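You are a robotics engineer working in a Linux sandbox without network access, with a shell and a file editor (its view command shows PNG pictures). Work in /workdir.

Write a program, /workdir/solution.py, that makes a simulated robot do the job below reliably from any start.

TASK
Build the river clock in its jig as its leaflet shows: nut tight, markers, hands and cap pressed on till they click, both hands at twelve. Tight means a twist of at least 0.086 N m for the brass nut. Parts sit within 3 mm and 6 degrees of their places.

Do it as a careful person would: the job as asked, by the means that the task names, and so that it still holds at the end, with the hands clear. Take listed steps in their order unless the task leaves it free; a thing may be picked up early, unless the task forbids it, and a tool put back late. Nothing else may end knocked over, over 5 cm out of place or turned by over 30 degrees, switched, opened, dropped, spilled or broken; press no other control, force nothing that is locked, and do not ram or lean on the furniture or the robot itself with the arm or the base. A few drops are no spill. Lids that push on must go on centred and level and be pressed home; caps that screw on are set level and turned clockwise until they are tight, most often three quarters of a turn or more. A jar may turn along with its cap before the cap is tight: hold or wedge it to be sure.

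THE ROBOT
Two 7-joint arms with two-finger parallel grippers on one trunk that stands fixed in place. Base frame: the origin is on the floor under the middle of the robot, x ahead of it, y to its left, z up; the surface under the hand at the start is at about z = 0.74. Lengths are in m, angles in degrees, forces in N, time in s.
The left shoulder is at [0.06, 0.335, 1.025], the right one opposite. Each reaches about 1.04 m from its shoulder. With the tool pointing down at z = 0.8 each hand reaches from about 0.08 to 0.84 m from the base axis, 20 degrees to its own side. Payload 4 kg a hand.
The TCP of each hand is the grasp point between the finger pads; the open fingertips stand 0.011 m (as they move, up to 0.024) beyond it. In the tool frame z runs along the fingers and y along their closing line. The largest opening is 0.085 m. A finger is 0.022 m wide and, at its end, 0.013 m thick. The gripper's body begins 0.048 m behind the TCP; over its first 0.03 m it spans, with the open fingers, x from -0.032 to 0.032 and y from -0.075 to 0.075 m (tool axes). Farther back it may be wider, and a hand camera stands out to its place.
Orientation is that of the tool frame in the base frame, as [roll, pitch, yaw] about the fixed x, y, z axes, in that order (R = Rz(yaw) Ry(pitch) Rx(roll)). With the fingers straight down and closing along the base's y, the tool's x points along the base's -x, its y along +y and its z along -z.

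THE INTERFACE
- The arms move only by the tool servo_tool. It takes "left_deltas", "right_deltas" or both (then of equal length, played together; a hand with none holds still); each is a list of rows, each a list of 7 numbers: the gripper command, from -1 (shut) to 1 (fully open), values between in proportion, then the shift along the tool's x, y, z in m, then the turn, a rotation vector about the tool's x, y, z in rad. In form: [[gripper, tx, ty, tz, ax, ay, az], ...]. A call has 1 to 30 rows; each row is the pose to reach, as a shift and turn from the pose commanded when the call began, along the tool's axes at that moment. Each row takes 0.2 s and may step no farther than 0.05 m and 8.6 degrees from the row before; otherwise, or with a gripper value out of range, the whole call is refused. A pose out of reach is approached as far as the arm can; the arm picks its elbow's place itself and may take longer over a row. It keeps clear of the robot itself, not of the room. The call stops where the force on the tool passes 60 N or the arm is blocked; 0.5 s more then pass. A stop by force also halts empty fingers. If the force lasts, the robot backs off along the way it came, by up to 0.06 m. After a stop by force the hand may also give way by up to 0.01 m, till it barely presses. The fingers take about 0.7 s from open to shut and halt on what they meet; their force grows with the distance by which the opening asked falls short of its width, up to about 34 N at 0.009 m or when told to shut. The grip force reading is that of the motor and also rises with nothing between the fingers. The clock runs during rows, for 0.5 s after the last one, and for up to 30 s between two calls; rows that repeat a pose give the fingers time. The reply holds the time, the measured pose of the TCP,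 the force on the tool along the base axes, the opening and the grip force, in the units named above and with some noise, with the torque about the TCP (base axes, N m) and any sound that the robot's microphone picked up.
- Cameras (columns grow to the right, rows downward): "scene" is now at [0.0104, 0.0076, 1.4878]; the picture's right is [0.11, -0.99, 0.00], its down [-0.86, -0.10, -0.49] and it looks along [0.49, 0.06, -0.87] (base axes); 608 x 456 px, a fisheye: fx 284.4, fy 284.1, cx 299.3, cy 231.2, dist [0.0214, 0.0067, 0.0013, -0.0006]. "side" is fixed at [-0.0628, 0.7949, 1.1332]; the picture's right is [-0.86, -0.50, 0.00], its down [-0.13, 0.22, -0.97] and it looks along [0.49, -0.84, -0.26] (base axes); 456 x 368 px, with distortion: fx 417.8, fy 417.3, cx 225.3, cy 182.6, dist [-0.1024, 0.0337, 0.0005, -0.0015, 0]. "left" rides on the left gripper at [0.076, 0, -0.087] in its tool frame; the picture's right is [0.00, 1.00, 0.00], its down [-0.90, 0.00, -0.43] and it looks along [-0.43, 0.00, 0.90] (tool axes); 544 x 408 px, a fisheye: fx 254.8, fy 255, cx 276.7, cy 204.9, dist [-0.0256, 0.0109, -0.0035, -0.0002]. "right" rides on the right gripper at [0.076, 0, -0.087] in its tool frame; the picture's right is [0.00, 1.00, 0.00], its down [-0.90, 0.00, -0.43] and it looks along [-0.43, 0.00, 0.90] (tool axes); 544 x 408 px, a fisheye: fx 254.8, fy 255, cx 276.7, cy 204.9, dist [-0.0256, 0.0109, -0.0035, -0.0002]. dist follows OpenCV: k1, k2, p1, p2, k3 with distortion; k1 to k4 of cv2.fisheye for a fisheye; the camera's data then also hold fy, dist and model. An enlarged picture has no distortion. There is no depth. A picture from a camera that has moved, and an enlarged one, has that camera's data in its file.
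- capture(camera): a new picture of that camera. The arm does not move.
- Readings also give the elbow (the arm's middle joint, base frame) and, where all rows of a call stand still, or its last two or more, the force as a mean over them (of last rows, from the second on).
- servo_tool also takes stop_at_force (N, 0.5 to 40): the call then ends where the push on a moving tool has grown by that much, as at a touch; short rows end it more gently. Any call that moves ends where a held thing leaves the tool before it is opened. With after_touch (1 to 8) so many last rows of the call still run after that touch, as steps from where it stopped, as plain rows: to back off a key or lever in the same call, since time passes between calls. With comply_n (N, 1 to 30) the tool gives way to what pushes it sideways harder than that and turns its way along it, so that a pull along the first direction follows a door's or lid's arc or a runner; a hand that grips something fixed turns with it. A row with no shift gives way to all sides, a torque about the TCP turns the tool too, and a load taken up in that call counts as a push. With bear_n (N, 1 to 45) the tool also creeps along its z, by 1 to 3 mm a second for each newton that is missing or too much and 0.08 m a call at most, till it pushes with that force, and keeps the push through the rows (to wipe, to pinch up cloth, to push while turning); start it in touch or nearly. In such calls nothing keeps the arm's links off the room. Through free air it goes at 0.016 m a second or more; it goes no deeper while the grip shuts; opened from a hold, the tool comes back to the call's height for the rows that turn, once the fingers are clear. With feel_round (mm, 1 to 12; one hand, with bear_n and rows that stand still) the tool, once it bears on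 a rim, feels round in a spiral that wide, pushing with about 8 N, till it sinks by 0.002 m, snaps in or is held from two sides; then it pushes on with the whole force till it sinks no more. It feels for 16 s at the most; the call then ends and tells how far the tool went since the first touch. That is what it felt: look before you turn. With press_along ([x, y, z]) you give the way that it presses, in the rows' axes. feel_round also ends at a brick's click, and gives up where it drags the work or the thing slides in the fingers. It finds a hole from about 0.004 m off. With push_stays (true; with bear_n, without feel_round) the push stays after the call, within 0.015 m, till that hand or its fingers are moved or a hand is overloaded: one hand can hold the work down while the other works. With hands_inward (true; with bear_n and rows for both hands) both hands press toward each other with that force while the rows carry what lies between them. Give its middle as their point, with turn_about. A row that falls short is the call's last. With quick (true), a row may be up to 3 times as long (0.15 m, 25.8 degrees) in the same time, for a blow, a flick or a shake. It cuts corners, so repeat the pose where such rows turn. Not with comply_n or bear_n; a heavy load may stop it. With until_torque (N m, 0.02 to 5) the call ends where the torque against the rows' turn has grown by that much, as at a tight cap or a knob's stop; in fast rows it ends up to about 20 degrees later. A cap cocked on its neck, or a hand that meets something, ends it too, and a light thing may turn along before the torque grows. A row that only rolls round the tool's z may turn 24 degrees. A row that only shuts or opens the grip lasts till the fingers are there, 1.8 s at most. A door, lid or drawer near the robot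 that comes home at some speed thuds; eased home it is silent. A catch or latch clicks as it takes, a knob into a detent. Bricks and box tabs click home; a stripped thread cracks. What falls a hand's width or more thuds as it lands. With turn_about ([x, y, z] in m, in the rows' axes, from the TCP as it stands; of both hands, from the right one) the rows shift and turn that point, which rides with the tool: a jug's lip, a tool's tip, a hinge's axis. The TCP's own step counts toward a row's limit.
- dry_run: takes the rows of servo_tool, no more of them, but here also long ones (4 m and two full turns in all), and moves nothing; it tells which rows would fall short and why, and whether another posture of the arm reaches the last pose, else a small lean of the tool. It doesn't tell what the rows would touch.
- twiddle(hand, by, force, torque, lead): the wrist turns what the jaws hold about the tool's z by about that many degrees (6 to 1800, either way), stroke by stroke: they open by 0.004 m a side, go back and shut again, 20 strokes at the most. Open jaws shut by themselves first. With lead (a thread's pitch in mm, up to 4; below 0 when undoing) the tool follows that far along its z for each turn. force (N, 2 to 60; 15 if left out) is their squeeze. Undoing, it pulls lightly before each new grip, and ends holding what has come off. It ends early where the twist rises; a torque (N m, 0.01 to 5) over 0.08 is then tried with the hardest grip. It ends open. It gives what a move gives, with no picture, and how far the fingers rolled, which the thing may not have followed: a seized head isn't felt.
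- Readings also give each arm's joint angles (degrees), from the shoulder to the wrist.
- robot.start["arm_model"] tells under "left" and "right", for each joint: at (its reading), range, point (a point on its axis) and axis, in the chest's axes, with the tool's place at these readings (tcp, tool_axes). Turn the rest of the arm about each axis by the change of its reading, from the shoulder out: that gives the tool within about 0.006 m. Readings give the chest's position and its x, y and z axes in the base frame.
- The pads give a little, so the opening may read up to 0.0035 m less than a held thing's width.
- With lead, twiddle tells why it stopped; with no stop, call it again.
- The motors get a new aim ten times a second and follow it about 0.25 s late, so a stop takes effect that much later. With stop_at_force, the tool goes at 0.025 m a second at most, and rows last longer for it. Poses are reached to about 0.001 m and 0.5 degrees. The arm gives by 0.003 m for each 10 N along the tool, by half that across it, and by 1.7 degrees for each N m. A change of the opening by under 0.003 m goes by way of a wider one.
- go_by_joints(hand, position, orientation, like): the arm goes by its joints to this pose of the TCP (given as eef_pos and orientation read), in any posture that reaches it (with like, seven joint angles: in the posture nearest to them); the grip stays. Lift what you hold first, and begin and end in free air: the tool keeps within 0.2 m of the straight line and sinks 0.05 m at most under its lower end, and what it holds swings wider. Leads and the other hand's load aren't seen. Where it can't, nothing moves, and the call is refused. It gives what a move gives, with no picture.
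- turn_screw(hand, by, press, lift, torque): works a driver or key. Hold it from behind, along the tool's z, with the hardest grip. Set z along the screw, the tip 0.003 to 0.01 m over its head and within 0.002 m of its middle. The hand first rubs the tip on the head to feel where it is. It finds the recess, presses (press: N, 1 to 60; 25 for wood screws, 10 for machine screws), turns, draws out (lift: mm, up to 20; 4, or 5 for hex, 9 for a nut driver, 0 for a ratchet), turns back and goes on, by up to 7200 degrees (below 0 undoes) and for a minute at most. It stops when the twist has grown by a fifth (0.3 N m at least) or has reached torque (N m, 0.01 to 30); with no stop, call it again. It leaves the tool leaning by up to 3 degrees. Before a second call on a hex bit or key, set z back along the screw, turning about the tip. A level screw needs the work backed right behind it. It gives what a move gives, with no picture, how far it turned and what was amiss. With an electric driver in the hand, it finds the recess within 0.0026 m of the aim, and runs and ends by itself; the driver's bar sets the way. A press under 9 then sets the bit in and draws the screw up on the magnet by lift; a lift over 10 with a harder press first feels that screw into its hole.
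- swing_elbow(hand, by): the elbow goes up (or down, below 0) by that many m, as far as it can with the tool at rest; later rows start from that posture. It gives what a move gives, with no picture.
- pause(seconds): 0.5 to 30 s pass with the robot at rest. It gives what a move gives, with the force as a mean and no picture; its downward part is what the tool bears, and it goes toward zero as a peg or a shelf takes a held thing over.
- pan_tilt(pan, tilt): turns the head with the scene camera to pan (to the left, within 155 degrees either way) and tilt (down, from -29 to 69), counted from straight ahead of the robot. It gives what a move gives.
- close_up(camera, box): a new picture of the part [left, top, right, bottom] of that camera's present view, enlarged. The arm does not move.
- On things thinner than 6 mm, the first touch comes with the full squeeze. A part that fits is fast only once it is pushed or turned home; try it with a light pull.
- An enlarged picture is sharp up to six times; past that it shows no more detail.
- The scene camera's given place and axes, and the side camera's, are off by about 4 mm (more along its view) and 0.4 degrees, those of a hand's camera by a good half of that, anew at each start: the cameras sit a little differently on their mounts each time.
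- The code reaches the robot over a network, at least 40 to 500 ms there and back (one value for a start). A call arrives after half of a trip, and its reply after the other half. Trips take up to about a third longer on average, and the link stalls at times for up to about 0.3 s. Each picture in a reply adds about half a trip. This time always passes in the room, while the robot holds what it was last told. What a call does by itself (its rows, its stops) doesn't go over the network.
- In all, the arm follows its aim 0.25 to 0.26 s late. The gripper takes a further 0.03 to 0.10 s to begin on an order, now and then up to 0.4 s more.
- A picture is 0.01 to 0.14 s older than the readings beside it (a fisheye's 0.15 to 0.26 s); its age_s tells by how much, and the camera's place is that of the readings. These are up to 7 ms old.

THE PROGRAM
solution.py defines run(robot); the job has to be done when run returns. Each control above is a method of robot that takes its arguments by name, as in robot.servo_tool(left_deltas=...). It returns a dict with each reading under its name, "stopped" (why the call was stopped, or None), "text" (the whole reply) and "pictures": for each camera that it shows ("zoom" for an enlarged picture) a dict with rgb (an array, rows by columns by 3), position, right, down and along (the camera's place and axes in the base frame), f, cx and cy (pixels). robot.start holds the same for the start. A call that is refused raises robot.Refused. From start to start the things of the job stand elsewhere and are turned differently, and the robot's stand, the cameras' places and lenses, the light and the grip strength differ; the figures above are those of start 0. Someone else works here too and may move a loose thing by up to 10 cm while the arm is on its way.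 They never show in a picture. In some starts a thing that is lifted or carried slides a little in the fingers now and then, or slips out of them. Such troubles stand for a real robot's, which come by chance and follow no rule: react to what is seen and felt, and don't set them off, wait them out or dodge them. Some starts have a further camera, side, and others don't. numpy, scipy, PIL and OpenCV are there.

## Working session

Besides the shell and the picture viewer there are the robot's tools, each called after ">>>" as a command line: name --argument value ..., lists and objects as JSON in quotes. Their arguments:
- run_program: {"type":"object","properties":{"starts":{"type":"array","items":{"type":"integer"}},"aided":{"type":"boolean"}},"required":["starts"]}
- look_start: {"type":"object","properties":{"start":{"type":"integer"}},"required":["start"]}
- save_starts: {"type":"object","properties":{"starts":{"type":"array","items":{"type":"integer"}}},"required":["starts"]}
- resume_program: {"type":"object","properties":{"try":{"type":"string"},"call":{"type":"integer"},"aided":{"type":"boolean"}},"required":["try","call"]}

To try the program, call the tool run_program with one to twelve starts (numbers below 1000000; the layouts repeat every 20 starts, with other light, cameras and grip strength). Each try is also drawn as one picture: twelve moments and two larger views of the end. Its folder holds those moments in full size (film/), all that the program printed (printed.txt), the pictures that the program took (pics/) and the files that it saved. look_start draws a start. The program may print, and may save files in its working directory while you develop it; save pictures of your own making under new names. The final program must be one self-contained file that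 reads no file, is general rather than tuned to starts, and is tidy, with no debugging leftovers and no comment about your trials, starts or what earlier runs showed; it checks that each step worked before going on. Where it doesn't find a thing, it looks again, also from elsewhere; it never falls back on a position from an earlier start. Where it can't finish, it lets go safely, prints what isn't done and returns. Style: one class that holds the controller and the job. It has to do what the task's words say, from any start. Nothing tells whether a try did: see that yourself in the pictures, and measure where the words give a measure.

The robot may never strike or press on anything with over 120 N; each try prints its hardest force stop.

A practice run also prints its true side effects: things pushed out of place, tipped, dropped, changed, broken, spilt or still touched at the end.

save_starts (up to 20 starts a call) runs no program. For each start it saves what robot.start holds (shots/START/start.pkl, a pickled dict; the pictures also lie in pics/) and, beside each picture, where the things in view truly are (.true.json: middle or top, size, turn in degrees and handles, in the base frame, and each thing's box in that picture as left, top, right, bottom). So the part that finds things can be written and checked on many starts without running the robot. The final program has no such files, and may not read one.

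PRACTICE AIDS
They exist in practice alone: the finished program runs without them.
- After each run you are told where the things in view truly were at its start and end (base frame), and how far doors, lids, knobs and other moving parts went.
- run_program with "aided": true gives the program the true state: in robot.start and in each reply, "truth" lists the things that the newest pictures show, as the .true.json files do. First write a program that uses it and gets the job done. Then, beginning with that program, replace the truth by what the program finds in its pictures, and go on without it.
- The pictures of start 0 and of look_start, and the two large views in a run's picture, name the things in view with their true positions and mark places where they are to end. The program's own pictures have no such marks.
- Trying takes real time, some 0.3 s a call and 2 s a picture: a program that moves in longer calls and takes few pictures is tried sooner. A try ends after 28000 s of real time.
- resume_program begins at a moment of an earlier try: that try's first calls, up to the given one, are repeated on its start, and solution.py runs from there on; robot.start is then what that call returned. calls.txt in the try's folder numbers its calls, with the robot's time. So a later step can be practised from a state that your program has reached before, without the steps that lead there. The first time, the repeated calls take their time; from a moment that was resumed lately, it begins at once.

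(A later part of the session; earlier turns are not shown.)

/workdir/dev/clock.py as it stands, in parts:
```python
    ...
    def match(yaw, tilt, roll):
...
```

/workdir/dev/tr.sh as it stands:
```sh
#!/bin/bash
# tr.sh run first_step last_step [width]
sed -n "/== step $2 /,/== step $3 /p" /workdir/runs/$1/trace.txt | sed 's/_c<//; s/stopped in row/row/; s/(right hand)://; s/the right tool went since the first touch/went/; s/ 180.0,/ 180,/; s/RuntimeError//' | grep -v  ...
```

>>> run_program --starts '[53,54,55,56,62,64,66,68,69,80,87,2018]'

```text
start 53: the program ran to its end; ended at 2059 s after 853 calls; force stops 0; side effects: none; picture: runs/052_start53/film.png
truly, at the start (base frame, m): clock movement middle [0.378, 0.235, 0.772], turned -112.0 degrees; river dial middle [0.557, 0.276, 0.799], turned -65.0 degrees; rubber washer middle [0.592, -0.092, 0.757], turned -82.0 degrees; steel washer middle [0.528, -0.1, 0.757], turned -82.0 degrees; brass hour marker middle [0.406, -0.098, 0.755], turned -97.0 degrees; maple hour marker middle [0.402, -0.135, 0.755], turned -97.0 degrees; maple hour marker middle [0.397, -0.173, 0.755], turned -97.0 degrees; brass hour marker middle [0.392, -0.211, 0.755], turned -97.0 degrees; maple hour marker middle [0.387, -0.249, 0.755], turned -97.0 degrees; maple hour marker middle [0.383, -0.286, 0.755], turned -97.0 degrees; brass hour marker middle [0.448, -0.103, 0.755], turned -97.0 degrees; maple hour marker middle [0.443, -0.141, 0.755], turned -97.0 degrees; maple hour marker middle [0.438, -0.178, 0.755], turned -97.0 degrees; brass hour marker middle [0.434, -0.216, 0.755], turned -97.0 degrees; maple hour marker middle [0.429, -0.254, 0.755], turned -97.0 degrees; maple hour marker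 middle [0.424, -0.291, 0.755], turned -97.0 degrees
truly, at the end (base frame, m): clock movement middle [0.465, 0.071, 0.821], turned -90.0 degrees; river dial middle [0.47, 0.07, 0.817], turned -88.0 degrees; rubber washer middle [0.465, 0.07, 0.806], turned -115.0 degrees; steel washer middle [0.465, 0.07, 0.827], turned -111.0 degrees; brass hour marker middle [0.569, 0.029, 0.749], turned 137.0 degrees; maple hour marker middle [0.402, -0.13, 0.755], turned -97.0 degrees; maple hour marker middle [0.398, -0.168, 0.755], turned -97.0 degrees; brass hour marker middle [0.528, 0.072, 0.824], turned -98.0 degrees; maple hour marker middle [0.388, -0.243, 0.755], turned -97.0 degrees; maple hour marker middle [0.383, -0.281, 0.755], turned -97.0 degrees; brass hour marker middle [0.467, 0.007, 0.824], turned -98.0 degrees; maple hour marker middle [0.444, -0.136, 0.755], turned -97.0 degrees; maple hour marker middle [0.439, -0.173, 0.755], turned -97.0 degrees; brass hour marker middle [0.434, -0.211, 0.755], turned -97.0 degrees; maple hour marker middle [0.43, -0.249, 0.755], turned -97.0 degrees; maple hour marker middle [0.425, -0.287, 0.755], turned -97.0 degrees
marker 6: the right arm: stopped in row 11 (right hand): the held thing left the tool; the commanded pose is now the measured one
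marker 6: the right arm: stopped in row 6 (right hand): the held thing left the tool; the commanded pose is now the measured one
marker 6: the right arm: stopped in row 1 (right hand): the held thing left the tool; the commanded pose is now the measured one
marker 6: it won't stand up
marker 6: it won't stand up
marker 6: it won't stand up
marker 6: the right arm: stopped in row 2 (right hand): the held thing left the tool; the commanded pose is now the measured one
marker 6: it isn't to be seen
marker 6: test time is over
Not done: marker 6, marker 9, marker 4, marker 5, marker 7, marker 8, marker 10, marker 11, marker 1, marker 2, dial check, hour hand, minute hand, cap, hand check
t 2058.4 calls 853

start 54: the program ran to its end; ended at 2020 s after 616 calls; force stops 0; side effects: none; picture: runs/052_start54/film.png
truly, at the start (base frame, m): clock movement middle [0.4, 0.274, 0.772], turned -72.0 degrees; river dial middle [0.581, 0.38, 0.799], turned -113.0 degrees; rubber washer middle [0.623, -0.151, 0.757], turned -100.0 degrees; steel washer middle [0.56, -0.141, 0.757], turned -100.0 degrees; brass hour marker middle [0.369, -0.153, 0.755], turned -79.0 degrees; maple hour marker middle [0.376, -0.191, 0.755], turned -79.0 degrees; maple hour marker middle [0.383, -0.228, 0.755], turned -79.0 degrees; brass hour marker middle [0.391, -0.265, 0.755], turned -79.0 degrees; maple hour marker middle [0.398, -0.302, 0.755], turned -79.0 degrees; maple hour marker middle [0.406, -0.34, 0.755], turned -79.0 degrees; brass hour marker middle [0.41, -0.145, 0.755], turned -79.0 degrees; maple hour marker middle [0.417, -0.182, 0.755], turned -79.0 degrees; maple hour marker middle [0.425, -0.22, 0.755], turned -79.0 degrees; brass hour marker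 middle [0.432, -0.257, 0.755], turned -79.0 degrees; maple hour marker middle [0.439, -0.294, 0.755], turned -79.0 degrees; maple hour marker middle [0.447, -0.332, 0.755], turned -79.0 degrees
truly, at the end (base frame, m): clock movement middle [0.465, 0.07, 0.821], turned -91.0 degrees; river dial middle [0.47, 0.07, 0.817], turned -90.0 degrees; rubber washer middle [0.465, 0.071, 0.806], turned -133.0 degrees; steel washer middle [0.464, 0.07, 0.827], turned -127.0 degrees; brass hour marker middle [0.528, 0.071, 0.824], turned -79.0 degrees; maple hour marker middle [0.496, 0.016, 0.824], turned -79.0 degrees; maple hour marker middle [0.519, 0.102, 0.824], turned -78.0 degrees; brass hour marker middle [0.402, 0.07, 0.824], turned -79.0 degrees; maple hour marker middle [0.41, 0.039, 0.825], turned -79.0 degrees; maple hour marker middle [0.433, 0.016, 0.824], turned -79.0 degrees; brass hour marker middle [0.465, 0.007, 0.824], turned -80.0 degrees; maple hour marker middle [0.519, 0.039, 0.824], turned -79.0 degrees; maple hour marker middle [0.433, 0.125, 0.824], turned -80.0 degrees; brass hour marker middle [0.465, 0.133, 0.824], turned -79.0 degrees; maple hour marker middle [0.41, 0.102, 0.824], turned -79.0 degrees; maple hour marker middle [0.496, 0.125, 0.824], turned -80.0 degrees
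hour hand: forced drop
hour hand: forced drop
hour hand: it isn't to be seen
hour hand: it isn't to be seen
hour hand: test time is over
hour hand: test time is over
hour hand: test time is over
hour hand: test time is over
hour hand: test time is over
Not done: hour hand, minute hand, cap, hand check
t 2020.1 calls 616

start 55: the program ran to its end; ended at 2039 s after 837 calls; force stops 0; side effects: none; picture: runs/052_start55/film.png
truly, at the start (base frame, m): clock movement middle [0.385, 0.257, 0.772], turned -57.0 degrees; river dial middle [0.547, 0.289, 0.799], turned -98.0 degrees; rubber washer middle [0.609, -0.132, 0.757], turned -91.0 degrees; steel washer middle [0.545, -0.131, 0.757], turned -91.0 degrees; brass hour marker middle [0.371, -0.111, 0.755], turned -80.0 degrees; maple hour marker middle [0.377, -0.148, 0.755], turned -80.0 degrees; maple hour marker middle [0.383, -0.186, 0.755], turned -80.0 degrees; brass hour marker middle [0.39, -0.223, 0.755], turned -80.0 degrees; maple hour marker middle [0.396, -0.261, 0.755], turned -80.0 degrees; maple hour marker middle [0.403, -0.298, 0.755], turned -80.0 degrees; brass hour marker middle [0.412, -0.104, 0.755], turned -80.0 degrees; maple hour marker middle [0.418, -0.141, 0.755], turned -80.0 degrees; maple hour marker middle [0.425, -0.179, 0.755], turned -80.0 degrees; brass hour marker middle [0.431, -0.216, 0.755], turned -80.0 degrees; maple hour marker middle [0.438, -0.254, 0.755], turned -80.0 degrees; maple hour marker middle [0.444, -0.291, 0.755], turned -80.0 degrees
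truly, at the end (base frame, m): clock movement middle [0.465, 0.07, 0.821], turned -90.0 degrees; river dial middle [0.471, 0.071, 0.817], turned -87.0 degrees; rubber washer middle [0.465, 0.071, 0.806], turned -121.0 degrees; steel washer middle [0.465, 0.07, 0.827], turned -113.0 degrees; brass hour marker middle [0.528, 0.073, 0.824], turned -80.0 degrees; maple hour marker middle [0.499, 0.018, 0.824], turned -80.0 degrees; maple hour marker middle [0.521, 0.041, 0.824], turned -80.0 degrees; brass hour marker middle [0.403, 0.067, 0.824], turned -80.0 degrees; maple hour marker middle [0.431, 0.124, 0.824], turned -79.0 degrees; maple hour marker middle [0.409, 0.099, 0.825], turned -80.0 degrees; brass hour marker middle [0.468, 0.007, 0.824], turned -80.0 degrees; maple hour marker middle [0.412, 0.037, 0.825], turned -79.0 degrees; maple hour marker middle [0.436, 0.014, 0.824], turned -80.0 degrees; brass hour marker middle [0.463, 0.133, 0.824], turned -80.0 degrees; maple hour marker middle [0.519, 0.104, 0.824], turned -80.0 degrees; maple hour marker middle [0.494, 0.126, 0.824], turned -80.0 degrees
hour hand: forced drop
hour hand: the fingers missed it
hour hand: the right arm: stopped in row 3 (right hand): the held thing left the tool; the commanded pose is now the measured one
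hour hand: forced drop
hour hand: forced drop
minute hand: forced drop
minute hand: it won't stand up
minute hand: it won't stand up
minute hand: it won't stand up
minute hand: test time is over
minute hand: test time is over
minute hand: test time is over
minute hand: test time is over
minute hand: test time is over
Not done: minute hand, cap, hand check
t 2039.2 calls 837

start 56: the program ran to its end; ended at 2073 s after 953 calls; force stops 0; side effects: none; picture: runs/052_start56/film.png
truly, at the start (base frame, m): clock movement middle [0.387, 0.275, 0.772], turned -66.0 degrees; river dial middle [0.551, 0.351, 0.799], turned -69.0 degrees; rubber washer middle [0.589, -0.084, 0.757], turned -85.0 degrees; steel washer middle [0.525, -0.089, 0.757], turned -85.0 degrees; brass hour marker middle [0.402, -0.119, 0.755], turned -103.0 degrees; maple hour marker middle [0.393, -0.156, 0.755], turned -103.0 degrees; maple hour marker middle [0.384, -0.193, 0.755], turned -103.0 degrees; brass hour marker middle [0.375, -0.229, 0.755], turned -103.0 degrees; maple hour marker middle [0.366, -0.266, 0.755], turned -103.0 degrees; maple hour marker middle [0.358, -0.303, 0.755], turned -103.0 degrees; brass hour marker middle [0.443, -0.128, 0.755], turned -103.0 degrees; maple hour marker middle [0.434, -0.165, 0.755], turned -103.0 degrees; maple hour marker middle [0.425, -0.202, 0.755], turned -103.0 degrees; brass hour marker middle [0.416, -0.239, 0.755], turned -103.0 degrees; maple hour marker middle [0.407, -0.276, 0.755], turned -103.0 degrees; maple hour marker middle [0.398, -0.313, 0.755], turned -103.0 degrees
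truly, at the end (base frame, m): clock movement middle [0.465, 0.07, 0.821], turned -90.0 degrees; river dial middle [0.47, 0.071, 0.817], turned -89.0 degrees; rubber washer middle [0.466, 0.07, 0.806], turned -113.0 degrees; steel washer middle [0.465, 0.07, 0.827], turned -111.0 degrees; brass hour marker middle [0.402, -0.119, 0.755], turned -103.0 degrees; maple hour marker middle [0.393, -0.156, 0.755], turned -103.0 degrees; maple hour marker middle [0.384, -0.193, 0.755], turned -103.0 degrees; brass hour marker middle [0.375, -0.229, 0.755], turned -103.0 degrees; maple hour marker middle [0.366, -0.266, 0.755], turned -103.0 degrees; maple hour marker middle [0.358, -0.303, 0.755], turned -103.0 degrees; brass hour marker middle [0.496, 0.041, 0.835], turned 68.0 degrees; maple hour marker middle [0.434, -0.165, 0.755], turned -103.0 degrees; maple hour marker middle [0.425, -0.202, 0.755], turned -103.0 degrees; brass hour marker middle [0.416, -0.239, 0.755], turned -103.0 degrees; maple hour marker middle [0.407, -0.276, 0.755], turned -103.0 degrees; maple hour marker middle [0.398, -0.313, 0.755], turned -103.0 degrees
movement: it slipped out of the fingers
movement: it has to be gripped anew on the bench
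marker 12: the right arm: stopped in row 15 (right hand): the held thing left the tool; the commanded pose is now the measured one
marker 12: it won't stand up
marker 12: it won't stand up
marker 12: it won't stand up
marker 12: it won't stand up
marker 12: it isn't to be seen
marker 12: it won't stand up
marker 12: test time is over
marker 12: test time is over
Not done: marker 12, marker 3, marker 6, marker 9, marker 4, marker 5, marker 7, marker 8, marker 10, marker 11, marker 1, marker 2, dial check, hour hand, minute hand, cap, hand check
t 2072.9 calls 953

start 62: the program ran to its end; ended at 984 s after 590 calls; force stops 0; side effects: none; picture: runs/052_start62/film.png
truly, at the start (base frame, m): clock movement middle [0.388, 0.263, 0.772], turned -76.0 degrees; river dial middle [0.599, 0.29, 0.799], turned -100.0 degrees; rubber washer middle [0.554, -0.144, 0.757], turned -60.0 degrees; steel washer middle [0.499, -0.176, 0.757], turned -60.0 degrees; brass hour marker middle [0.36, -0.106, 0.755], turned -85.0 degrees; maple hour marker middle [0.364, -0.143, 0.755], turned -85.0 degrees; maple hour marker middle [0.367, -0.181, 0.755], turned -85.0 degrees; brass hour marker middle [0.37, -0.219, 0.755], turned -85.0 degrees; maple hour marker middle [0.374, -0.257, 0.755], turned -85.0 degrees; maple hour marker middle [0.377, -0.295, 0.755], turned -85.0 degrees; brass hour marker middle [0.402, -0.102, 0.755], turned -85.0 degrees; maple hour marker middle [0.405, -0.14, 0.755], turned -85.0 degrees; maple hour marker middle [0.409, -0.177, 0.755], turned -85.0 degrees; brass hour marker middle [0.412, -0.215, 0.755], turned -85.0 degrees; maple hour marker middle [0.416, -0.253, 0.755], turned -85.0 degrees; maple hour marker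 middle [0.419, -0.291, 0.755], turned -85.0 degrees
truly, at the end (base frame, m): clock movement middle [0.465, 0.071, 0.821], turned -90.0 degrees; river dial middle [0.599, 0.29, 0.799], turned -100.0 degrees; rubber washer middle [0.554, -0.144, 0.757], turned -60.0 degrees; steel washer middle [0.391, 0.166, 0.741], turned -69.0 degrees; brass hour marker middle [0.36, -0.106, 0.755], turned -85.0 degrees; maple hour marker middle [0.364, -0.143, 0.755], turned -85.0 degrees; maple hour marker middle [0.367, -0.181, 0.755], turned -85.0 degrees; brass hour marker middle [0.37, -0.219, 0.755], turned -85.0 degrees; maple hour marker middle [0.374, -0.257, 0.755], turned -85.0 degrees; maple hour marker middle [0.377, -0.295, 0.755], turned -85.0 degrees; brass hour marker middle [0.402, -0.102, 0.755], turned -85.0 degrees; maple hour marker middle [0.405, -0.14, 0.755], turned -85.0 degrees; maple hour marker middle [0.409, -0.177, 0.755], turned -85.0 degrees; brass hour marker middle [0.412, -0.215, 0.755], turned -85.0 degrees; maple hour marker middle [0.416, -0.253, 0.755], turned -85.0 degrees; maple hour marker middle [0.419, -0.291, 0.755], turned -85.0 degrees
The clock is built.
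t 984.1 calls 590

start 64: the program ran to its end; ended at 874 s after 609 calls; force stops 0; side effects: none; picture: runs/052_start64/film.png
truly, at the start (base frame, m): clock movement middle [0.38, 0.289, 0.772], turned -98.0 degrees; river dial middle [0.546, 0.268, 0.799], turned -111.0 degrees; rubber washer middle [0.614, -0.104, 0.757], turned -90.0 degrees; steel washer middle [0.55, -0.105, 0.757], turned -90.0 degrees; brass hour marker middle [0.375, -0.071, 0.755], turned -98.0 degrees; maple hour marker middle [0.37, -0.108, 0.755], turned -98.0 degrees; maple hour marker middle [0.364, -0.146, 0.755], turned -98.0 degrees; brass hour marker middle [0.358, -0.183, 0.755], turned -98.0 degrees; maple hour marker middle [0.353, -0.221, 0.755], turned -98.0 degrees; maple hour marker middle [0.347, -0.259, 0.755], turned -98.0 degrees; brass hour marker middle [0.417, -0.077, 0.755], turned -98.0 degrees; maple hour marker middle [0.411, -0.114, 0.755], turned -98.0 degrees; maple hour marker middle [0.405, -0.152, 0.755], turned -98.0 degrees; brass hour marker middle [0.4, -0.19, 0.755], turned -98.0 degrees; maple hour marker middle [0.394, -0.227, 0.755], turned -98.0 degrees; maple hour marker middle [0.389, -0.265, 0.755], turned -98.0 degrees
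truly, at the end (base frame, m): clock movement middle [0.464, 0.071, 0.821], turned -90.0 degrees; river dial middle [0.546, 0.268, 0.799], turned -111.0 degrees; rubber washer middle [0.614, -0.104, 0.757], turned -90.0 degrees; steel washer middle [0.415, 0.166, 0.741], turned -112.0 degrees; brass hour marker middle [0.375, -0.071, 0.755], turned -98.0 degrees; maple hour marker middle [0.37, -0.108, 0.755], turned -98.0 degrees; maple hour marker middle [0.364, -0.146, 0.755], turned -98.0 degrees; brass hour marker middle [0.358, -0.183, 0.755], turned -98.0 degrees; maple hour marker middle [0.353, -0.221, 0.755], turned -98.0 degrees; maple hour marker middle [0.347, -0.259, 0.755], turned -98.0 degrees; brass hour marker middle [0.417, -0.077, 0.755], turned -98.0 degrees; maple hour marker middle [0.411, -0.114, 0.755], turned -98.0 degrees; maple hour marker middle [0.405, -0.152, 0.755], turned -98.0 degrees; brass hour marker middle [0.4, -0.19, 0.755], turned -98.0 degrees; maple hour marker middle [0.394, -0.227, 0.755], turned -98.0 degrees; maple hour marker middle [0.389, -0.265, 0.755], turned -98.0 degrees
The clock is built.
t 873.7 calls 609

start 66: the program ran to its end; ended at 884 s after 596 calls; force stops 0; side effects: none; picture: runs/052_start66/film.png
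truly, at the start (base frame, m): clock movement middle [0.392, 0.244, 0.772], turned -74.0 degrees; river dial middle [0.546, 0.356, 0.799], turned -98.0 degrees; rubber washer middle [0.59, -0.149, 0.757], turned -84.0 degrees; steel washer middle [0.527, -0.156, 0.757], turned -84.0 degrees; brass hour marker middle [0.344, -0.105, 0.755], turned -77.0 degrees; maple hour marker middle [0.353, -0.142, 0.755], turned -77.0 degrees; maple hour marker middle [0.361, -0.179, 0.755], turned -77.0 degrees; brass hour marker middle [0.37, -0.216, 0.755], turned -77.0 degrees; maple hour marker middle [0.378, -0.253, 0.755], turned -77.0 degrees; maple hour marker middle [0.387, -0.29, 0.755], turned -77.0 degrees; brass hour marker middle [0.385, -0.095, 0.755], turned -77.0 degrees; maple hour marker middle [0.394, -0.132, 0.755], turned -77.0 degrees; maple hour marker middle [0.402, -0.169, 0.755], turned -77.0 degrees; brass hour marker middle [0.411, -0.206, 0.755], turned -77.0 degrees; maple hour marker middle [0.419, -0.243, 0.755], turned -77.0 degrees; maple hour marker middle [0.428, -0.28, 0.755], turned -77.0 degrees
truly, at the end (base frame, m): clock movement middle [0.465, 0.07, 0.821], turned -90.0 degrees; river dial middle [0.546, 0.356, 0.799], turned -98.0 degrees; rubber washer middle [0.59, -0.149, 0.757], turned -84.0 degrees; steel washer middle [0.412, 0.167, 0.741], turned -113.0 degrees; brass hour marker middle [0.344, -0.105, 0.755], turned -77.0 degrees; maple hour marker middle [0.353, -0.142, 0.755], turned -77.0 degrees; maple hour marker middle [0.361, -0.179, 0.755], turned -77.0 degrees; brass hour marker middle [0.37, -0.216, 0.755], turned -77.0 degrees; maple hour marker middle [0.378, -0.253, 0.755], turned -77.0 degrees; maple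 hour marker middle [0.387, -0.29, 0.755], turned -77.0 degrees; brass hour marker middle [0.385, -0.095, 0.755], turned -77.0 degrees; maple hour marker middle [0.394, -0.132, 0.755], turned -77.0 degrees; maple hour marker middle [0.402, -0.169, 0.755], turned -77.0 degrees; brass hour marker middle [0.411, -0.206, 0.755], turned -77.0 degrees; maple hour marker middle [0.419, -0.243, 0.755], turned -77.0 degrees; maple hour marker middle [0.428, -0.28, 0.755], turned -77.0 degrees
The clock is built.
t 884.4 calls 596

start 68: the program ran to its end; ended at 863 s after 604 calls; force stops 0; side effects: none; picture: runs/052_start68/film.png
truly, at the start (base frame, m): clock movement middle [0.359, 0.274, 0.772], turned -77.0 degrees; river dial middle [0.534, 0.338, 0.799], turned -65.0 degrees; rubber washer middle [0.632, -0.119, 0.757], turned -93.0 degrees; steel washer middle [0.568, -0.115, 0.757], turned -93.0 degrees; brass hour marker middle [0.403, -0.109, 0.755], turned -99.0 degrees; maple hour marker middle [0.398, -0.147, 0.755], turned -99.0 degrees; maple hour marker middle [0.392, -0.184, 0.755], turned -99.0 degrees; brass hour marker middle [0.386, -0.222, 0.755], turned -99.0 degrees; maple hour marker middle [0.38, -0.259, 0.755], turned -99.0 degrees; maple hour marker middle [0.374, -0.297, 0.755], turned -99.0 degrees; brass hour marker middle [0.445, -0.116, 0.755], turned -99.0 degrees; maple hour marker middle [0.439, -0.153, 0.755], turned -99.0 degrees; maple hour marker middle [0.433, -0.191, 0.755], turned -99.0 degrees; brass hour marker middle [0.427, -0.228, 0.755], turned -99.0 degrees; maple hour marker middle [0.422, -0.266, 0.755], turned -99.0 degrees; maple hour marker middle [0.416, -0.303, 0.755], turned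 -99.0 degrees
truly, at the end (base frame, m): clock movement middle [0.465, 0.07, 0.821], turned -90.0 degrees; river dial middle [0.534, 0.338, 0.799], turned -65.0 degrees; rubber washer middle [0.632, -0.119, 0.757], turned -93.0 degrees; steel washer middle [0.383, 0.166, 0.741], turned -112.0 degrees; brass hour marker middle [0.403, -0.109, 0.755], turned -99.0 degrees; maple hour marker middle [0.398, -0.147, 0.755], turned -99.0 degrees; maple hour marker middle [0.392, -0.184, 0.755], turned -99.0 degrees; brass hour marker middle [0.386, -0.222, 0.755], turned -99.0 degrees; maple hour marker middle [0.38, -0.259, 0.755], turned -99.0 degrees; maple hour marker middle [0.374, -0.297, 0.755], turned -99.0 degrees; brass hour marker middle [0.445, -0.116, 0.755], turned -99.0 degrees; maple hour marker middle [0.439, -0.153, 0.755], turned -99.0 degrees; maple hour marker middle [0.433, -0.191, 0.755], turned -99.0 degrees; brass hour marker middle [0.427, -0.228, 0.755], turned -99.0 degrees; maple hour marker middle [0.422, -0.266, 0.755], turned -99.0 degrees; maple hour marker middle [0.416, -0.303, 0.755], turned -99.0 degrees
The clock is built.
t 862.7 calls 604

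start 69: the program ran to its end; ended at 1070 s after 632 calls; force stops 0; side effects: none; picture: runs/052_start69/film.png
truly, at the start (base frame, m): clock movement middle [0.378, 0.217, 0.772], turned -106.0 degrees; river dial middle [0.572, 0.302, 0.799], turned -122.0 degrees; rubber washer middle [0.616, -0.14, 0.757], turned -83.0 degrees; steel washer middle [0.553, -0.148, 0.757], turned -83.0 degrees; brass hour marker middle [0.404, -0.128, 0.755], turned -90.0 degrees; maple hour marker middle [0.404, -0.166, 0.755], turned -90.0 degrees; maple hour marker middle [0.404, -0.204, 0.755], turned -90.0 degrees; brass hour marker middle [0.404, -0.242, 0.755], turned -90.0 degrees; maple hour marker middle [0.404, -0.28, 0.755], turned -90.0 degrees; maple hour marker middle [0.404, -0.318, 0.755], turned -90.0 degrees; brass hour marker middle [0.446, -0.128, 0.755], turned -90.0 degrees; maple hour marker middle [0.446, -0.166, 0.755], turned -90.0 degrees; maple hour marker middle [0.446, -0.204, 0.755], turned -90.0 degrees; brass hour marker middle [0.446, -0.242, 0.755], turned -90.0 degrees; maple hour marker middle [0.446, -0.28, 0.755], turned -90.0 degrees; maple hour marker middle [0.446, -0.318, 0.755], turned -90.0 degrees
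truly, at the end (base frame, m): clock movement middle [0.465, 0.069, 0.821], turned -90.0 degrees; river dial middle [0.572, 0.302, 0.799], turned -122.0 degrees; rubber washer middle [0.402, 0.168, 0.741], turned -113.0 degrees; steel washer middle [0.553, -0.148, 0.757], turned -83.0 degrees; brass hour marker middle [0.404, -0.128, 0.755], turned -90.0 degrees; maple hour marker middle [0.404, -0.166, 0.755], turned -90.0 degrees; maple hour marker middle [0.404, -0.204, 0.755], turned -90.0 degrees; brass hour marker middle [0.404, -0.242, 0.755], turned -90.0 degrees; maple hour marker middle [0.404, -0.28, 0.755], turned -90.0 degrees; maple hour marker middle [0.404, -0.318, 0.755], turned -90.0 degrees; brass hour marker middle [0.446, -0.128, 0.755], turned -90.0 degrees; maple hour marker middle [0.446, -0.166, 0.755], turned -90.0 degrees; maple hour marker middle [0.446, -0.204, 0.755], turned -90.0 degrees; brass hour marker middle [0.446, -0.242, 0.755], turned -90.0 degrees; maple hour marker middle [0.446, -0.28, 0.755], turned -90.0 degrees; maple hour marker middle [0.446, -0.318, 0.755], turned -90.0 degrees
The clock is built.
t 1069.8 calls 632

start 80: the program ran to its end; ended at 515 s after 219 calls; force stops 0; side effects: none; picture: runs/052_start80/film.png
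truly, at the start (base frame, m): clock movement middle [0.383, 0.292, 0.772], turned -68.0 degrees; river dial middle [0.568, 0.297, 0.799], turned -113.0 degrees; rubber washer middle [0.561, -0.071, 0.757], turned -88.0 degrees; steel washer middle [0.497, -0.073, 0.757], turned -88.0 degrees; brass hour marker middle [0.352, -0.143, 0.755], turned -88.0 degrees; maple hour marker middle [0.353, -0.181, 0.755], turned -88.0 degrees; maple hour marker middle [0.354, -0.219, 0.755], turned -88.0 degrees; brass hour marker middle [0.356, -0.257, 0.755], turned -88.0 degrees; maple hour marker middle [0.357, -0.295, 0.755], turned -88.0 degrees; maple hour marker middle [0.358, -0.333, 0.755], turned -88.0 degrees; brass hour marker middle [0.394, -0.141, 0.755], turned -88.0 degrees; maple hour marker middle [0.395, -0.179, 0.755], turned -88.0 degrees; maple hour marker middle [0.396, -0.217, 0.755], turned -88.0 degrees; brass hour marker middle [0.397, -0.255, 0.755], turned -88.0 degrees; maple hour marker middle [0.399, -0.293, 0.755], turned -88.0 degrees; maple hour marker middle [0.4, -0.331, 0.755], turned -88.0 degrees
truly, at the end (base frame, m): clock movement middle [0.383, 0.227, 0.756], turned -90.0 degrees; river dial middle [0.568, 0.297, 0.799], turned -113.0 degrees; rubber washer middle [0.561, -0.071, 0.757], turned -88.0 degrees; steel washer middle [0.497, -0.073, 0.757], turned -88.0 degrees; brass hour marker middle [0.352, -0.143, 0.755], turned -88.0 degrees; maple hour marker middle [0.353, -0.181, 0.755], turned -88.0 degrees; maple hour marker middle [0.354, -0.219, 0.755], turned -88.0 degrees; brass hour marker middle [0.356, -0.257, 0.755], turned -88.0 degrees; maple hour marker middle [0.357, -0.295, 0.755], turned -88.0 degrees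; maple hour marker middle [0.358, -0.333, 0.755], turned -88.0 degrees; brass hour marker middle [0.394, -0.141, 0.755], turned -88.0 degrees; maple hour marker middle [0.395, -0.179, 0.755], turned -88.0 degrees; maple hour marker middle [0.396, -0.217, 0.755], turned -88.0 degrees; brass hour marker middle [0.397, -0.255, 0.755], turned -88.0 degrees; maple hour marker middle [0.399, -0.293, 0.755], turned -88.0 degrees; maple hour marker middle [0.4, -0.331, 0.755], turned -88.0 degrees
movement: it isn't to be seen
movement: it isn't to be seen
Not done: movement, movement check
t 515.2 calls 219

start 87: the program ran to its end; ended at 347 s after 169 calls; force stops 0; side effects: none; picture: runs/052_start87/film.png
truly, at the start (base frame, m): clock movement middle [0.373, 0.249, 0.772], turned -77.0 degrees; river dial middle [0.552, 0.375, 0.799], turned -110.0 degrees; rubber washer middle [0.643, -0.115, 0.757], turned -101.0 degrees; steel washer middle [0.58, -0.103, 0.757], turned -101.0 degrees; brass hour marker middle [0.406, -0.086, 0.755], turned -99.0 degrees; maple hour marker middle [0.401, -0.123, 0.755], turned -99.0 degrees; maple hour marker middle [0.395, -0.161, 0.755], turned -99.0 degrees; brass hour marker middle [0.389, -0.199, 0.755], turned -99.0 degrees; maple hour marker middle [0.384, -0.236, 0.755], turned -99.0 degrees; maple hour marker middle [0.378, -0.274, 0.755], turned -99.0 degrees; brass hour marker middle [0.448, -0.092, 0.755], turned -99.0 degrees; maple hour marker middle [0.442, -0.13, 0.755], turned -99.0 degrees; maple hour marker middle [0.437, -0.167, 0.755], turned -99.0 degrees; brass hour marker middle [0.431, -0.205, 0.755], turned -99.0 degrees; maple hour marker middle [0.425, -0.242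, 0.755], turned -99.0 degrees; maple hour marker middle [0.419, -0.28, 0.755], turned -99.0 degrees
truly, at the end (base frame, m): clock movement middle [0.366, 0.286, 0.756], turned 106.0 degrees; river dial middle [0.552, 0.375, 0.799], turned -110.0 degrees; rubber washer middle [0.643, -0.115, 0.757], turned -101.0 degrees; steel washer middle [0.58, -0.103, 0.757], turned -101.0 degrees; brass hour marker middle [0.406, -0.086, 0.755], turned -99.0 degrees; maple hour marker middle [0.401, -0.123, 0.755], turned -99.0 degrees; maple hour marker middle [0.395, -0.161, 0.755], turned -99.0 degrees; brass hour marker middle [0.389, -0.199, 0.755], turned -99.0 degrees; maple hour marker middle [0.384, -0.236, 0.755], turned -99.0 degrees; maple hour marker middle [0.378, -0.274, 0.755], turned -99.0 degrees; brass hour marker middle [0.448, -0.092, 0.755], turned -99.0 degrees; maple hour marker middle [0.442, -0.13, 0.755], turned -99.0 degrees; maple hour marker middle [0.437, -0.167, 0.755], turned -99.0 degrees; brass hour marker middle [0.431, -0.205, 0.755], turned -99.0 degrees; maple hour marker middle [0.425, -0.242, 0.755], turned -99.0 degrees; maple hour marker middle [0.419, -0.28, 0.755], turned -99.0 degrees
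movement: it isn't to be seen
movement: it isn't to be seen
Not done: movement, movement check
t 347.3 calls 169

start 2018: the program ran to its end; ended at 151 s after 68 calls; force stops 0; side effects: none; picture: runs/052_start2018/film.png
truly, at the start (base frame, m): clock movement middle [0.459, 0.226, 0.772], turned -125.0 degrees; river dial middle [0.507, 0.406, 0.799], turned -69.0 degrees; rubber washer middle [0.574, -0.116, 0.757], turned -91.0 degrees; steel washer middle [0.51, -0.115, 0.757], turned -91.0 degrees; brass hour marker middle [0.395, -0.133, 0.755], turned -92.0 degrees; maple hour marker middle [0.394, -0.171, 0.755], turned -92.0 degrees; maple hour marker middle [0.392, -0.208, 0.755], turned -92.0 degrees; brass hour marker middle [0.391, -0.246, 0.755], turned -92.0 degrees; maple hour marker middle [0.39, -0.284, 0.755], turned -92.0 degrees; maple hour marker middle [0.389, -0.322, 0.755], turned -92.0 degrees; brass hour marker middle [0.437, -0.134, 0.755], turned -92.0 degrees; maple hour marker middle [0.436, -0.172, 0.755], turned -92.0 degrees; maple hour marker middle [0.434, -0.21, 0.755], turned -92.0 degrees; brass hour marker middle [0.433, -0.248, 0.755], turned -92.0 degrees; maple hour marker middle [0.432, -0.286, 0.755], turned -92.0 degrees; maple hour marker middle [0.431, -0.324, 0.755], turned -92.0 degrees
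truly, at the end (base frame, m): clock movement middle [0.466, 0.07, 0.821], turned -90.0 degrees; river dial middle [0.507, 0.406, 0.799], turned -69.0 degrees; rubber washer middle [0.466, 0.07, 0.806], turned -114.0 degrees; steel washer middle [0.51, -0.115, 0.757], turned -91.0 degrees; brass hour marker middle [0.395, -0.133, 0.755], turned -92.0 degrees; maple hour marker middle [0.394, -0.171, 0.755], turned -92.0 degrees; maple hour marker middle [0.392, -0.208, 0.755], turned -92.0 degrees; brass hour marker middle [0.391, -0.246, 0.755], turned -92.0 degrees; maple hour marker middle [0.39, -0.284, 0.755], turned -92.0 degrees; maple hour marker middle [0.389, -0.322, 0.755], turned -92.0 degrees; brass hour marker middle [0.437, -0.134, 0.755], turned -92.0 degrees; maple hour marker middle [0.436, -0.172, 0.755], turned -92.0 degrees; maple hour marker middle [0.434, -0.21, 0.755], turned -92.0 degrees; brass hour marker middle [0.433, -0.248, 0.755], turned -92.0 degrees; maple hour marker middle [0.432, -0.286, 0.755], turned -92.0 degrees; maple hour marker middle [0.431, -0.324, 0.755], turned -92.0 degrees
The clock is built.
t 151.0 calls 68
```

```bash
cd /workdir; python3 - <<'E'
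import re,collections,numpy as np
for group,w in ((('62','64','66','68'),23),(('69',),28)):
    R=collections.defaultdict(list)
    for s in group:
        for l in open(f'runs/052_start{s}/trace.txt'):
            m=re.match(r'PINCH (\S+) (\S+) (\S+) (\S+) : f0 (\S+) f1 (\S+) z (\S+) o1 (\S+) o2 (\S+) g (\S+)',l)
            if m: v=list(map(float,m.groups())); R[tuple(v[:4])].append(v[4:])
            elif l.startswith('PINCH'): print(s,l[:100].strip())
    for k in sorted(R):
        a=np.array(R[k]); ok=a[:,4]>w-k[3]+1.5
        print(k,f'{ok.sum()}/{len(a)} f0 {a[:,0].mean():.0f} f1 {a[:,1].mean():.0f}',('o2 %.1f-%.1f g %.1f'%(a[ok,4].min(),a[ok,4].max(),a[ok,5].mean())) if ok.any() else '', ('empty %.1f-%.1f g %.1f'%(a[~ok,4].min(),a[~ok,4].max(),a[~ok,5].mean())) if (~ok).any() else '')
E
```

```text
(0.0, 0.0, 3.5, 4.0) 0/12 f0 5 f1 9  empty 18.6-19.3 g 0.1
(0.0, 0.0, 3.5, 7.0) 0/12 f0 5 f1 9  empty 15.3-16.4 g 0.1
(0.0, 0.0, 7.0, 4.0) 0/12 f0 11 f1 12  empty 18.2-19.3 g 0.1
(0.0, 0.0, 7.0, 7.0) 0/12 f0 11 f1 15  empty 15.4-16.1 g 0.1
(3.0, 7.0, 3.5, 4.0) 0/12 f0 5 f1 8  empty 18.4-19.7 g 0.0
(3.0, 7.0, 3.5, 7.0) 0/12 f0 5 f1 9  empty 15.5-16.4 g 0.1
(3.0, 7.0, 7.0, 4.0) 1/12 f0 11 f1 13 o2 21.5-21.5 g 0.1 empty 17.9-19.5 g 0.1
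(3.0, 7.0, 7.0, 7.0) 0/12 f0 10 f1 13  empty 15.3-16.2 g 0.1
(10.0, 7.0, 3.5, 4.0) 10/12 f0 5 f1 7 o2 21.0-21.5 g 6.5 empty 18.4-18.4 g 0.1
(10.0, 7.0, 3.5, 7.0) 12/12 f0 6 f1 7 o2 19.1-21.5 g 15.4 
(10.0, 7.0, 7.0, 4.0) 10/12 f0 10 f1 12 o2 20.7-21.7 g 5.3 empty 18.6-18.9 g 0.1
(10.0, 7.0, 7.0, 7.0) 12/12 f0 10 f1 11 o2 21.0-22.4 g 17.3 
(10.0, 10.0, 3.5, 4.0) 10/12 f0 5 f1 7 o2 21.0-22.9 g 6.6 empty 18.9-19.0 g 0.0
(10.0, 10.0, 3.5, 7.0) 11/12 f0 5 f1 7 o2 19.3-21.4 g 15.5 empty 15.5-15.5 g 0.2
(10.0, 10.0, 7.0, 4.0) 10/12 f0 10 f1 11 o2 20.9-22.1 g 5.1 empty 18.6-20.2 g 0.1
(10.0, 10.0, 7.0, 7.0) 12/12 f0 11 f1 12 o2 18.9-21.5 g 15.9 
(0.0, 0.0, 3.5, 4.0) 3/3 f0 5 f1 7 o2 26.0-26.1 g 8.9 
(0.0, 0.0, 3.5, 7.0) 3/3 f0 5 f1 7 o2 26.2-26.3 g 21.0 
(0.0, 0.0, 7.0, 4.0) 3/3 f0 10 f1 12 o2 25.7-26.1 g 8.5 
(0.0, 0.0, 7.0, 7.0) 3/3 f0 12 f1 13 o2 25.8-26.2 g 21.5 
(3.0, 7.0, 3.5, 4.0) 3/3 f0 6 f1 8 o2 25.9-26.3 g 7.7 
(3.0, 7.0, 3.5, 7.0) 3/3 f0 7 f1 9 o2 25.5-25.9 g 20.5 
(3.0, 7.0, 7.0, 4.0) 3/3 f0 9 f1 11 o2 25.8-26.1 g 7.6 
(3.0, 7.0, 7.0, 7.0) 3/3 f0 10 f1 12 o2 25.9-26.2 g 22.0 
(10.0, 7.0, 3.5, 4.0) 3/3 f0 6 f1 7 o2 25.9-26.1 g 7.0 
(10.0, 7.0, 3.5, 7.0) 3/3 f0 6 f1 8 o2 25.6-26.4 g 19.5 
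(10.0, 7.0, 7.0, 4.0) 3/3 f0 12 f1 13 o2 26.1-26.1 g 7.6 
(10.0, 7.0, 7.0, 7.0) 3/3 f0 10 f1 11 o2 25.9-26.0 g 21.1 
(10.0, 10.0, 3.5, 4.0) 3/3 f0 5 f1 7 o2 25.9-26.1 g 7.7 
(10.0, 10.0, 3.5, 7.0) 3/3 f0 4 f1 6 o2 25.5-26.0 g 20.1 
(10.0, 10.0, 7.0, 4.0) 3/3 f0 12 f1 13 o2 25.9-26.2 g 7.0 
(10.0, 10.0, 7.0, 7.0) 3/3 f0 10 f1 12 o2 26.0-26.2 g 21.1 
```

```bash
cd /workdir; dev/tr.sh 052_start56 9 10 140 | grep "PLAN\|TUMBLED\|!!\|take\|lay_down r\|probe" | sed 's/TUMBLED/T/; s/guess \[[^]]*\]//' | head -34; echo; dev/tr.sh 052_start53 11 12 140 | grep "PLAN\|TUMBLED\|!!" | sed 's/TUMBLED/T/; s/guess \[[^]]*\]//; s/thin False//' | head -60
```

```text
205 t567.6 grip<take r [442.6 -127.8 781.6] 180,0.0,90.1 F[-0.9 0.3 0.9] op15.6
!!  marker 12 ('the right arm: row 15  the held thing left the tool; the commanded pose is now the measured one')
    T#0 BRASS ev -47 score 0.01  at [509.2 83.8 870.3] yaw 158 tilt 18 roll 0
    T#1 BRASS ev 22 score 0.26  at [518.4 99.1 821.0] yaw 274 tilt 144 roll 0
    T#2 BRASS ev 134 score 0.81  at [585.4 -22.6 749.2] yaw -8 tilt 174 roll 0
    PLAN cost 72 yaw -8 lean -0 later 66 tips [585.9 -22.7 740.0] plain True thin False ground 0.740
226 t614.0 grip<take r [585.8 -23.3 764.8] 179.9,0.0,-7.9 F[0.4 -0.2 1.5] op15.8
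233 t627.1 travel<lay_down r [505.0 27.7 916.0] 180.2,0.1,123.9 F[-0.6 1.0 0.0] op15.8
242 t641.5 shift<probe r [503.6 28.4 844.6] 179.9,-66.1,124.3 F[0.4 -0.4 1.0] op15.8 row 13  touch
243 t642.5 grip<lay_down r [503.6 28.4 844.5] 179.9,-66.1,124.3 F[-0.8 -0.4 0.3] op25.5
244 t644.6 shift<lay_down r [517.7 9.3 874.6] 179.8,-66.0,124.3 F[-0.9 0.6 0.2] op25.5
    T#3 BRASS ev 62 score 0.69  at [501.7 34.6 832.1] yaw 124 tilt 72 roll 0
    PLAN cost 4 yaw 124 lean -10 later 62 tips [500.1 37.0 827.9] plain False thin False ground 0.826
261 t678.5 grip<take r [497.3 40.9 851.0] 180,10.0,124.2 F[0.1 -0.1 0.9] op15.5
267 t687.0 travel<lay_down r [506.1 28.1 913.3] 179.9,0.0,123.9 F[0.8 0.6 -0.9] op15.5
274 t698.6 shift<probe r [505.1 27.8 847.9] 180.3,-62.0,123.7 F[-0.2 0.1 0.8] op15.5 row 15  touch
275 t699.6 grip<lay_down r [505.1 27.8 847.8] 180.3,-62.0,123.7 F[0.0 0.0 0.1] op25.2
276 t701.6 shift<lay_down r [517.6 8.9 879.7] 180.2,-62.0,123.8 F[1.1 0.1 0.7] op25.2
    T#4 BRASS ev 73 score 0.57  at [495.2 41.6 840.8] yaw -4 tilt 186 roll 0
    PLAN cost 69 yaw 176 lean -10 later 66 tips [495.2 41.6 833.9] plain False thin False ground 0.826
293 t731.8 grip<take r [489.8 42.3 857.7] 180,9.8,175.9 F[-0.2 -0.4 -0.2] op16.2
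299 t741.2 travel<lay_down r [505.5 28.2 914.4] 179.9,0.1,124.0 F[0.0 0.3 -0.9] op16.2
307 t753.3 shift<probe r [505.7 26.7 845.3] 180.2,-66.0,123.7 F[0.6 -0.5 2.1] op16.2 row 15  touch
308 t754.3 grip<lay_down r [505.7 26.7 845.2] 180.2,-66.0,123.7 F[0.5 -0.3 0.0] op26.3
309 t756.4 shift<lay_down r [518.4 8.1 876.2] 180.1,-66.0,123.7 F[-0.2 -0.2 -0.2] op26.3
    T#5 BRASS ev 72 score 0.75  at [492.0 46.1 833.6] yaw 300 tilt 78 roll 0
    PLAN cost 10 yaw -60 lean -10 later 66 tips [493.5 43.5 827.9] plain False thin False ground 0.826
327 t790.8 grip<take r [495.4 40.3 851.0] 180.1,9.8,-59.9 F[-1.4 -1.7 4.8] op15.4
333 t803.3 travel<lay_down r [504.5 28.5 915.0] 180,0.0,103.4 F[0.1 -0.8 1.0] op15.4
334 t804.5 travel<lay_down r [504.6 28.9 914.6] 180.1,0.1,124.0 F[-0.8 -0.1 0.2] op15.4
341 t815.6 shift<probe r [505.0 28.2 845.6] 179.6,-66.2,124.3 F[0.0 0.9 0.6] op15.4 row 15  touch
342 t816.6 grip<lay_down r [505.0 28.2 845.6] 179.6,-66.2,124.3 F[-0.1 0.0 0.3] op25.3
343 t818.6 shift<lay_down r [516.4 9.1 875.8] 179.9,-66.1,124.2 F[0.0 0.4 -0.1] op25.3
!!  marker 12 ("it won't stand up")

!!  marker 6 ('the right arm: row 11  the held thing left the tool; the commanded pose is now the measured one')
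    T#0 BRASS ev 128 score 0.82  at [354.2 -56.4 748.3] yaw -4 tilt 180 roll 0
    PLAN cost 68 yaw 86 lean -0 later 66 tips [354.2 -56.4 740.0] plain True  ground 0.740
!!  marker 6 ('the right arm: row 6  the held thing left the tool; the commanded pose is now the measured one')
    T#1 BRASS ev 153 score 0.80  at [410.9 -83.1 762.4] yaw -8 tilt 174 roll 0
    PLAN cost 69 yaw -8 lean -0 later 66 tips [411.3 -83.2 754.0] plain True  ground 0.754
!!  marker 6 ('the right arm: row 1  the held thing left the tool; the commanded pose is now the measured one')
    T#2 BRASS ev 133 score 0.79  at [411.8 -80.9 761.5] yaw -4 tilt 180 roll 0
    PLAN cost 68 yaw 86 lean -0 later 66 tips [411.8 -80.9 754.0] plain True  ground 0.754
    T#3 BRASS ev 69 score 0.74  at [500.0 34.4 832.6] yaw 124 tilt 72 roll 0
    PLAN cost 4 yaw 124 lean -10 later 62 tips [498.3 36.8 827.9] plain False  ground 0.826
    T#4 BRASS ev 106 score 0.69  at [495.6 41.4 842.8] yaw 338 tilt 168 roll 0
    PLAN cost 68 yaw -22 lean -10 later 66 tips [495.8 41.3 835.2] plain False  ground 0.826
    T#5 BRASS ev 63 score 0.69  at [491.0 48.2 832.5] yaw 304 tilt 78 roll 0
    PLAN cost 10 yaw -56 lean -10 later 66 tips [492.7 45.7 827.9] plain False  ground 0.826
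!!  marker 6 ("it won't stand up")
    T#6 BRASS ev 81 score 0.60  at [495.4 43.1 843.1] yaw 266 tilt 168 roll 0
    PLAN cost 70 yaw -94 lean -10 later 66 tips [495.4 42.8 835.5] plain False  ground 0.826
    T#7 BRASS ev 70 score 0.75  at [491.3 49.3 833.9] yaw 304 tilt 78 roll 0
    PLAN cost 10 yaw -56 lean -10 later 66 tips [492.9 46.8 827.9] plain False  ground 0.826
    T#8 BRASS ev 81 score 0.62  at [497.1 42.4 840.3] yaw 323 tilt 168 roll 0
    PLAN cost 68 yaw -37 lean -0 later 66 tips [497.8 41.8 830.8] plain True  ground 0.826
    T#9 BRASS ev 69 score 0.72  at [492.5 45.2 833.2] yaw 304 tilt 78 roll 0
    PLAN cost 10 yaw -56 lean -10 later 66 tips [494.2 42.7 827.9] plain False  ground 0.826
!!  marker 6 ("it won't stand up")
    T#10 BRASS ev 104 score 0.67  at [494.4 43.6 839.4] yaw 323 tilt 168 roll 0
    PLAN cost 68 yaw -37 lean -0 later 66 tips [495.1 43.1 829.9] plain True  ground 0.826
    T#11 BRASS ev 63 score 0.74  at [492.7 42.8 833.3] yaw 296 tilt 72 roll 0
    PLAN cost 9 yaw -64 lean -10 later 62 tips [493.9 40.2 827.9] plain False  ground 0.826
    T#12 BRASS ev 78 score 0.59  at [495.9 43.9 842.9] yaw 0 tilt 186 roll 0
    PLAN cost 69 yaw 180 lean -10 later 66 tips [496.0 43.9 836.1] plain False  ground 0.826
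    T#13 BRASS ev 84 score 0.81  at [489.1 47.9 830.7] yaw 296 tilt 78 roll 0
    PLAN cost 11 yaw -64 lean -10 later 66 tips [490.5 45.2 827.9] plain False  ground 0.826
!!  marker 6 ("it won't stand up")
    T#14 BRASS ev 80 score 0.61  at [496.7 41.3 839.9] yaw 307 tilt 168 roll 0
    PLAN cost 69 yaw -53 lean -0 later 66 tips [497.2 40.6 830.4] plain True  ground 0.826
    T#15 BRASS ev 65 score 0.71  at [492.9 45.0 834.2] yaw 304 tilt 78 roll 0
    PLAN cost 10 yaw -56 lean -10 later 66 tips [494.5 42.6 827.9] plain False  ground 0.826
    T#16 BRASS ev 104 score 0.67  at [493.6 44.7 840.0] yaw 330 tilt 168 roll 0
    PLAN cost 68 yaw -30 lean -10 later 66 tips [493.8 44.6 832.4] plain False  ground 0.826
    T#17 BRASS ev 65 score 0.74  at [494.1 46.0 833.5] yaw 304 tilt 72 roll 0
    PLAN cost 8 yaw -56 lean -10 later 62 tips [495.7 43.7 827.9] plain False  ground 0.826
!!  marker 6 ('the right arm: row 2  the held thing left the tool; the commanded pose is now the measured one')
    T#18 BRASS ev 1 score 0.22  at [532.6 70.7 823.6] yaw 169 tilt 120 roll 0
    T#19 BRASS ev 16 score 0.25  at [521.0 46.1 822.7] yaw 64 tilt 138 roll 0
    T#20 BRASS ev -54 score 0.16  at [400.3 69.3 820.3] yaw 165 tilt 162 roll 0
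    T#21 BRASS ev 37 score 0.36  at [400.4 69.4 820.7] yaw 161 tilt 162 roll 0
    T#22 BRASS ev 15 score 0.29  at [402.8 -131.7 759.5] yaw 266 tilt 138 roll 0
    T#23 BRASS ev 56 score 0.46  at [406.5 -93.4 751.7] yaw 229 tilt 156 roll 0
    T#24 BRASS ev -7 score 0.13  at [530.1 75.0 828.0] yaw 289 tilt 24 roll 0
    T#25 BRASS ev 18 score 0.25  at [520.2 101.0 822.1] yaw 300 tilt 144 roll 0
    T#26 BRASS ev -60 score 0.13  at [443.1 151.6 826.3] yaw 203 tilt 156 roll 0
    T#27 BRASS ev 33 score 0.32  at [445.1 152.4 820.3] yaw 307 tilt 150 roll 0
    T#28 BRASS ev -52 score 0.17  at [444.1 152.8 822.4] yaw 49 tilt 168 roll 0
    T#29 BRASS ev 39 score 0.37  at [444.4 152.8 822.3] yaw 41 tilt 162 roll 0
    T#30 BRASS ev -69 score 0.10  at [444.0 154.3 823.3] yaw 90 tilt 138 roll 0
    T#31 BRASS ev 28 score 0.30  at [444.0 154.3 823.3] yaw 90 tilt 138 roll 0
    T#32 BRASS ev -61 score 0.12  at [442.5 151.1 827.4] yaw 199 tilt 162 roll 0
    T#33 BRASS ev 30 score 0.32  at [442.5 151.1 827.4] yaw 199 tilt 162 roll 0
    T#34 BRASS ev -55 score 0.16  at [403.9 70.0 820.5] yaw 23 tilt 156 roll 0
```

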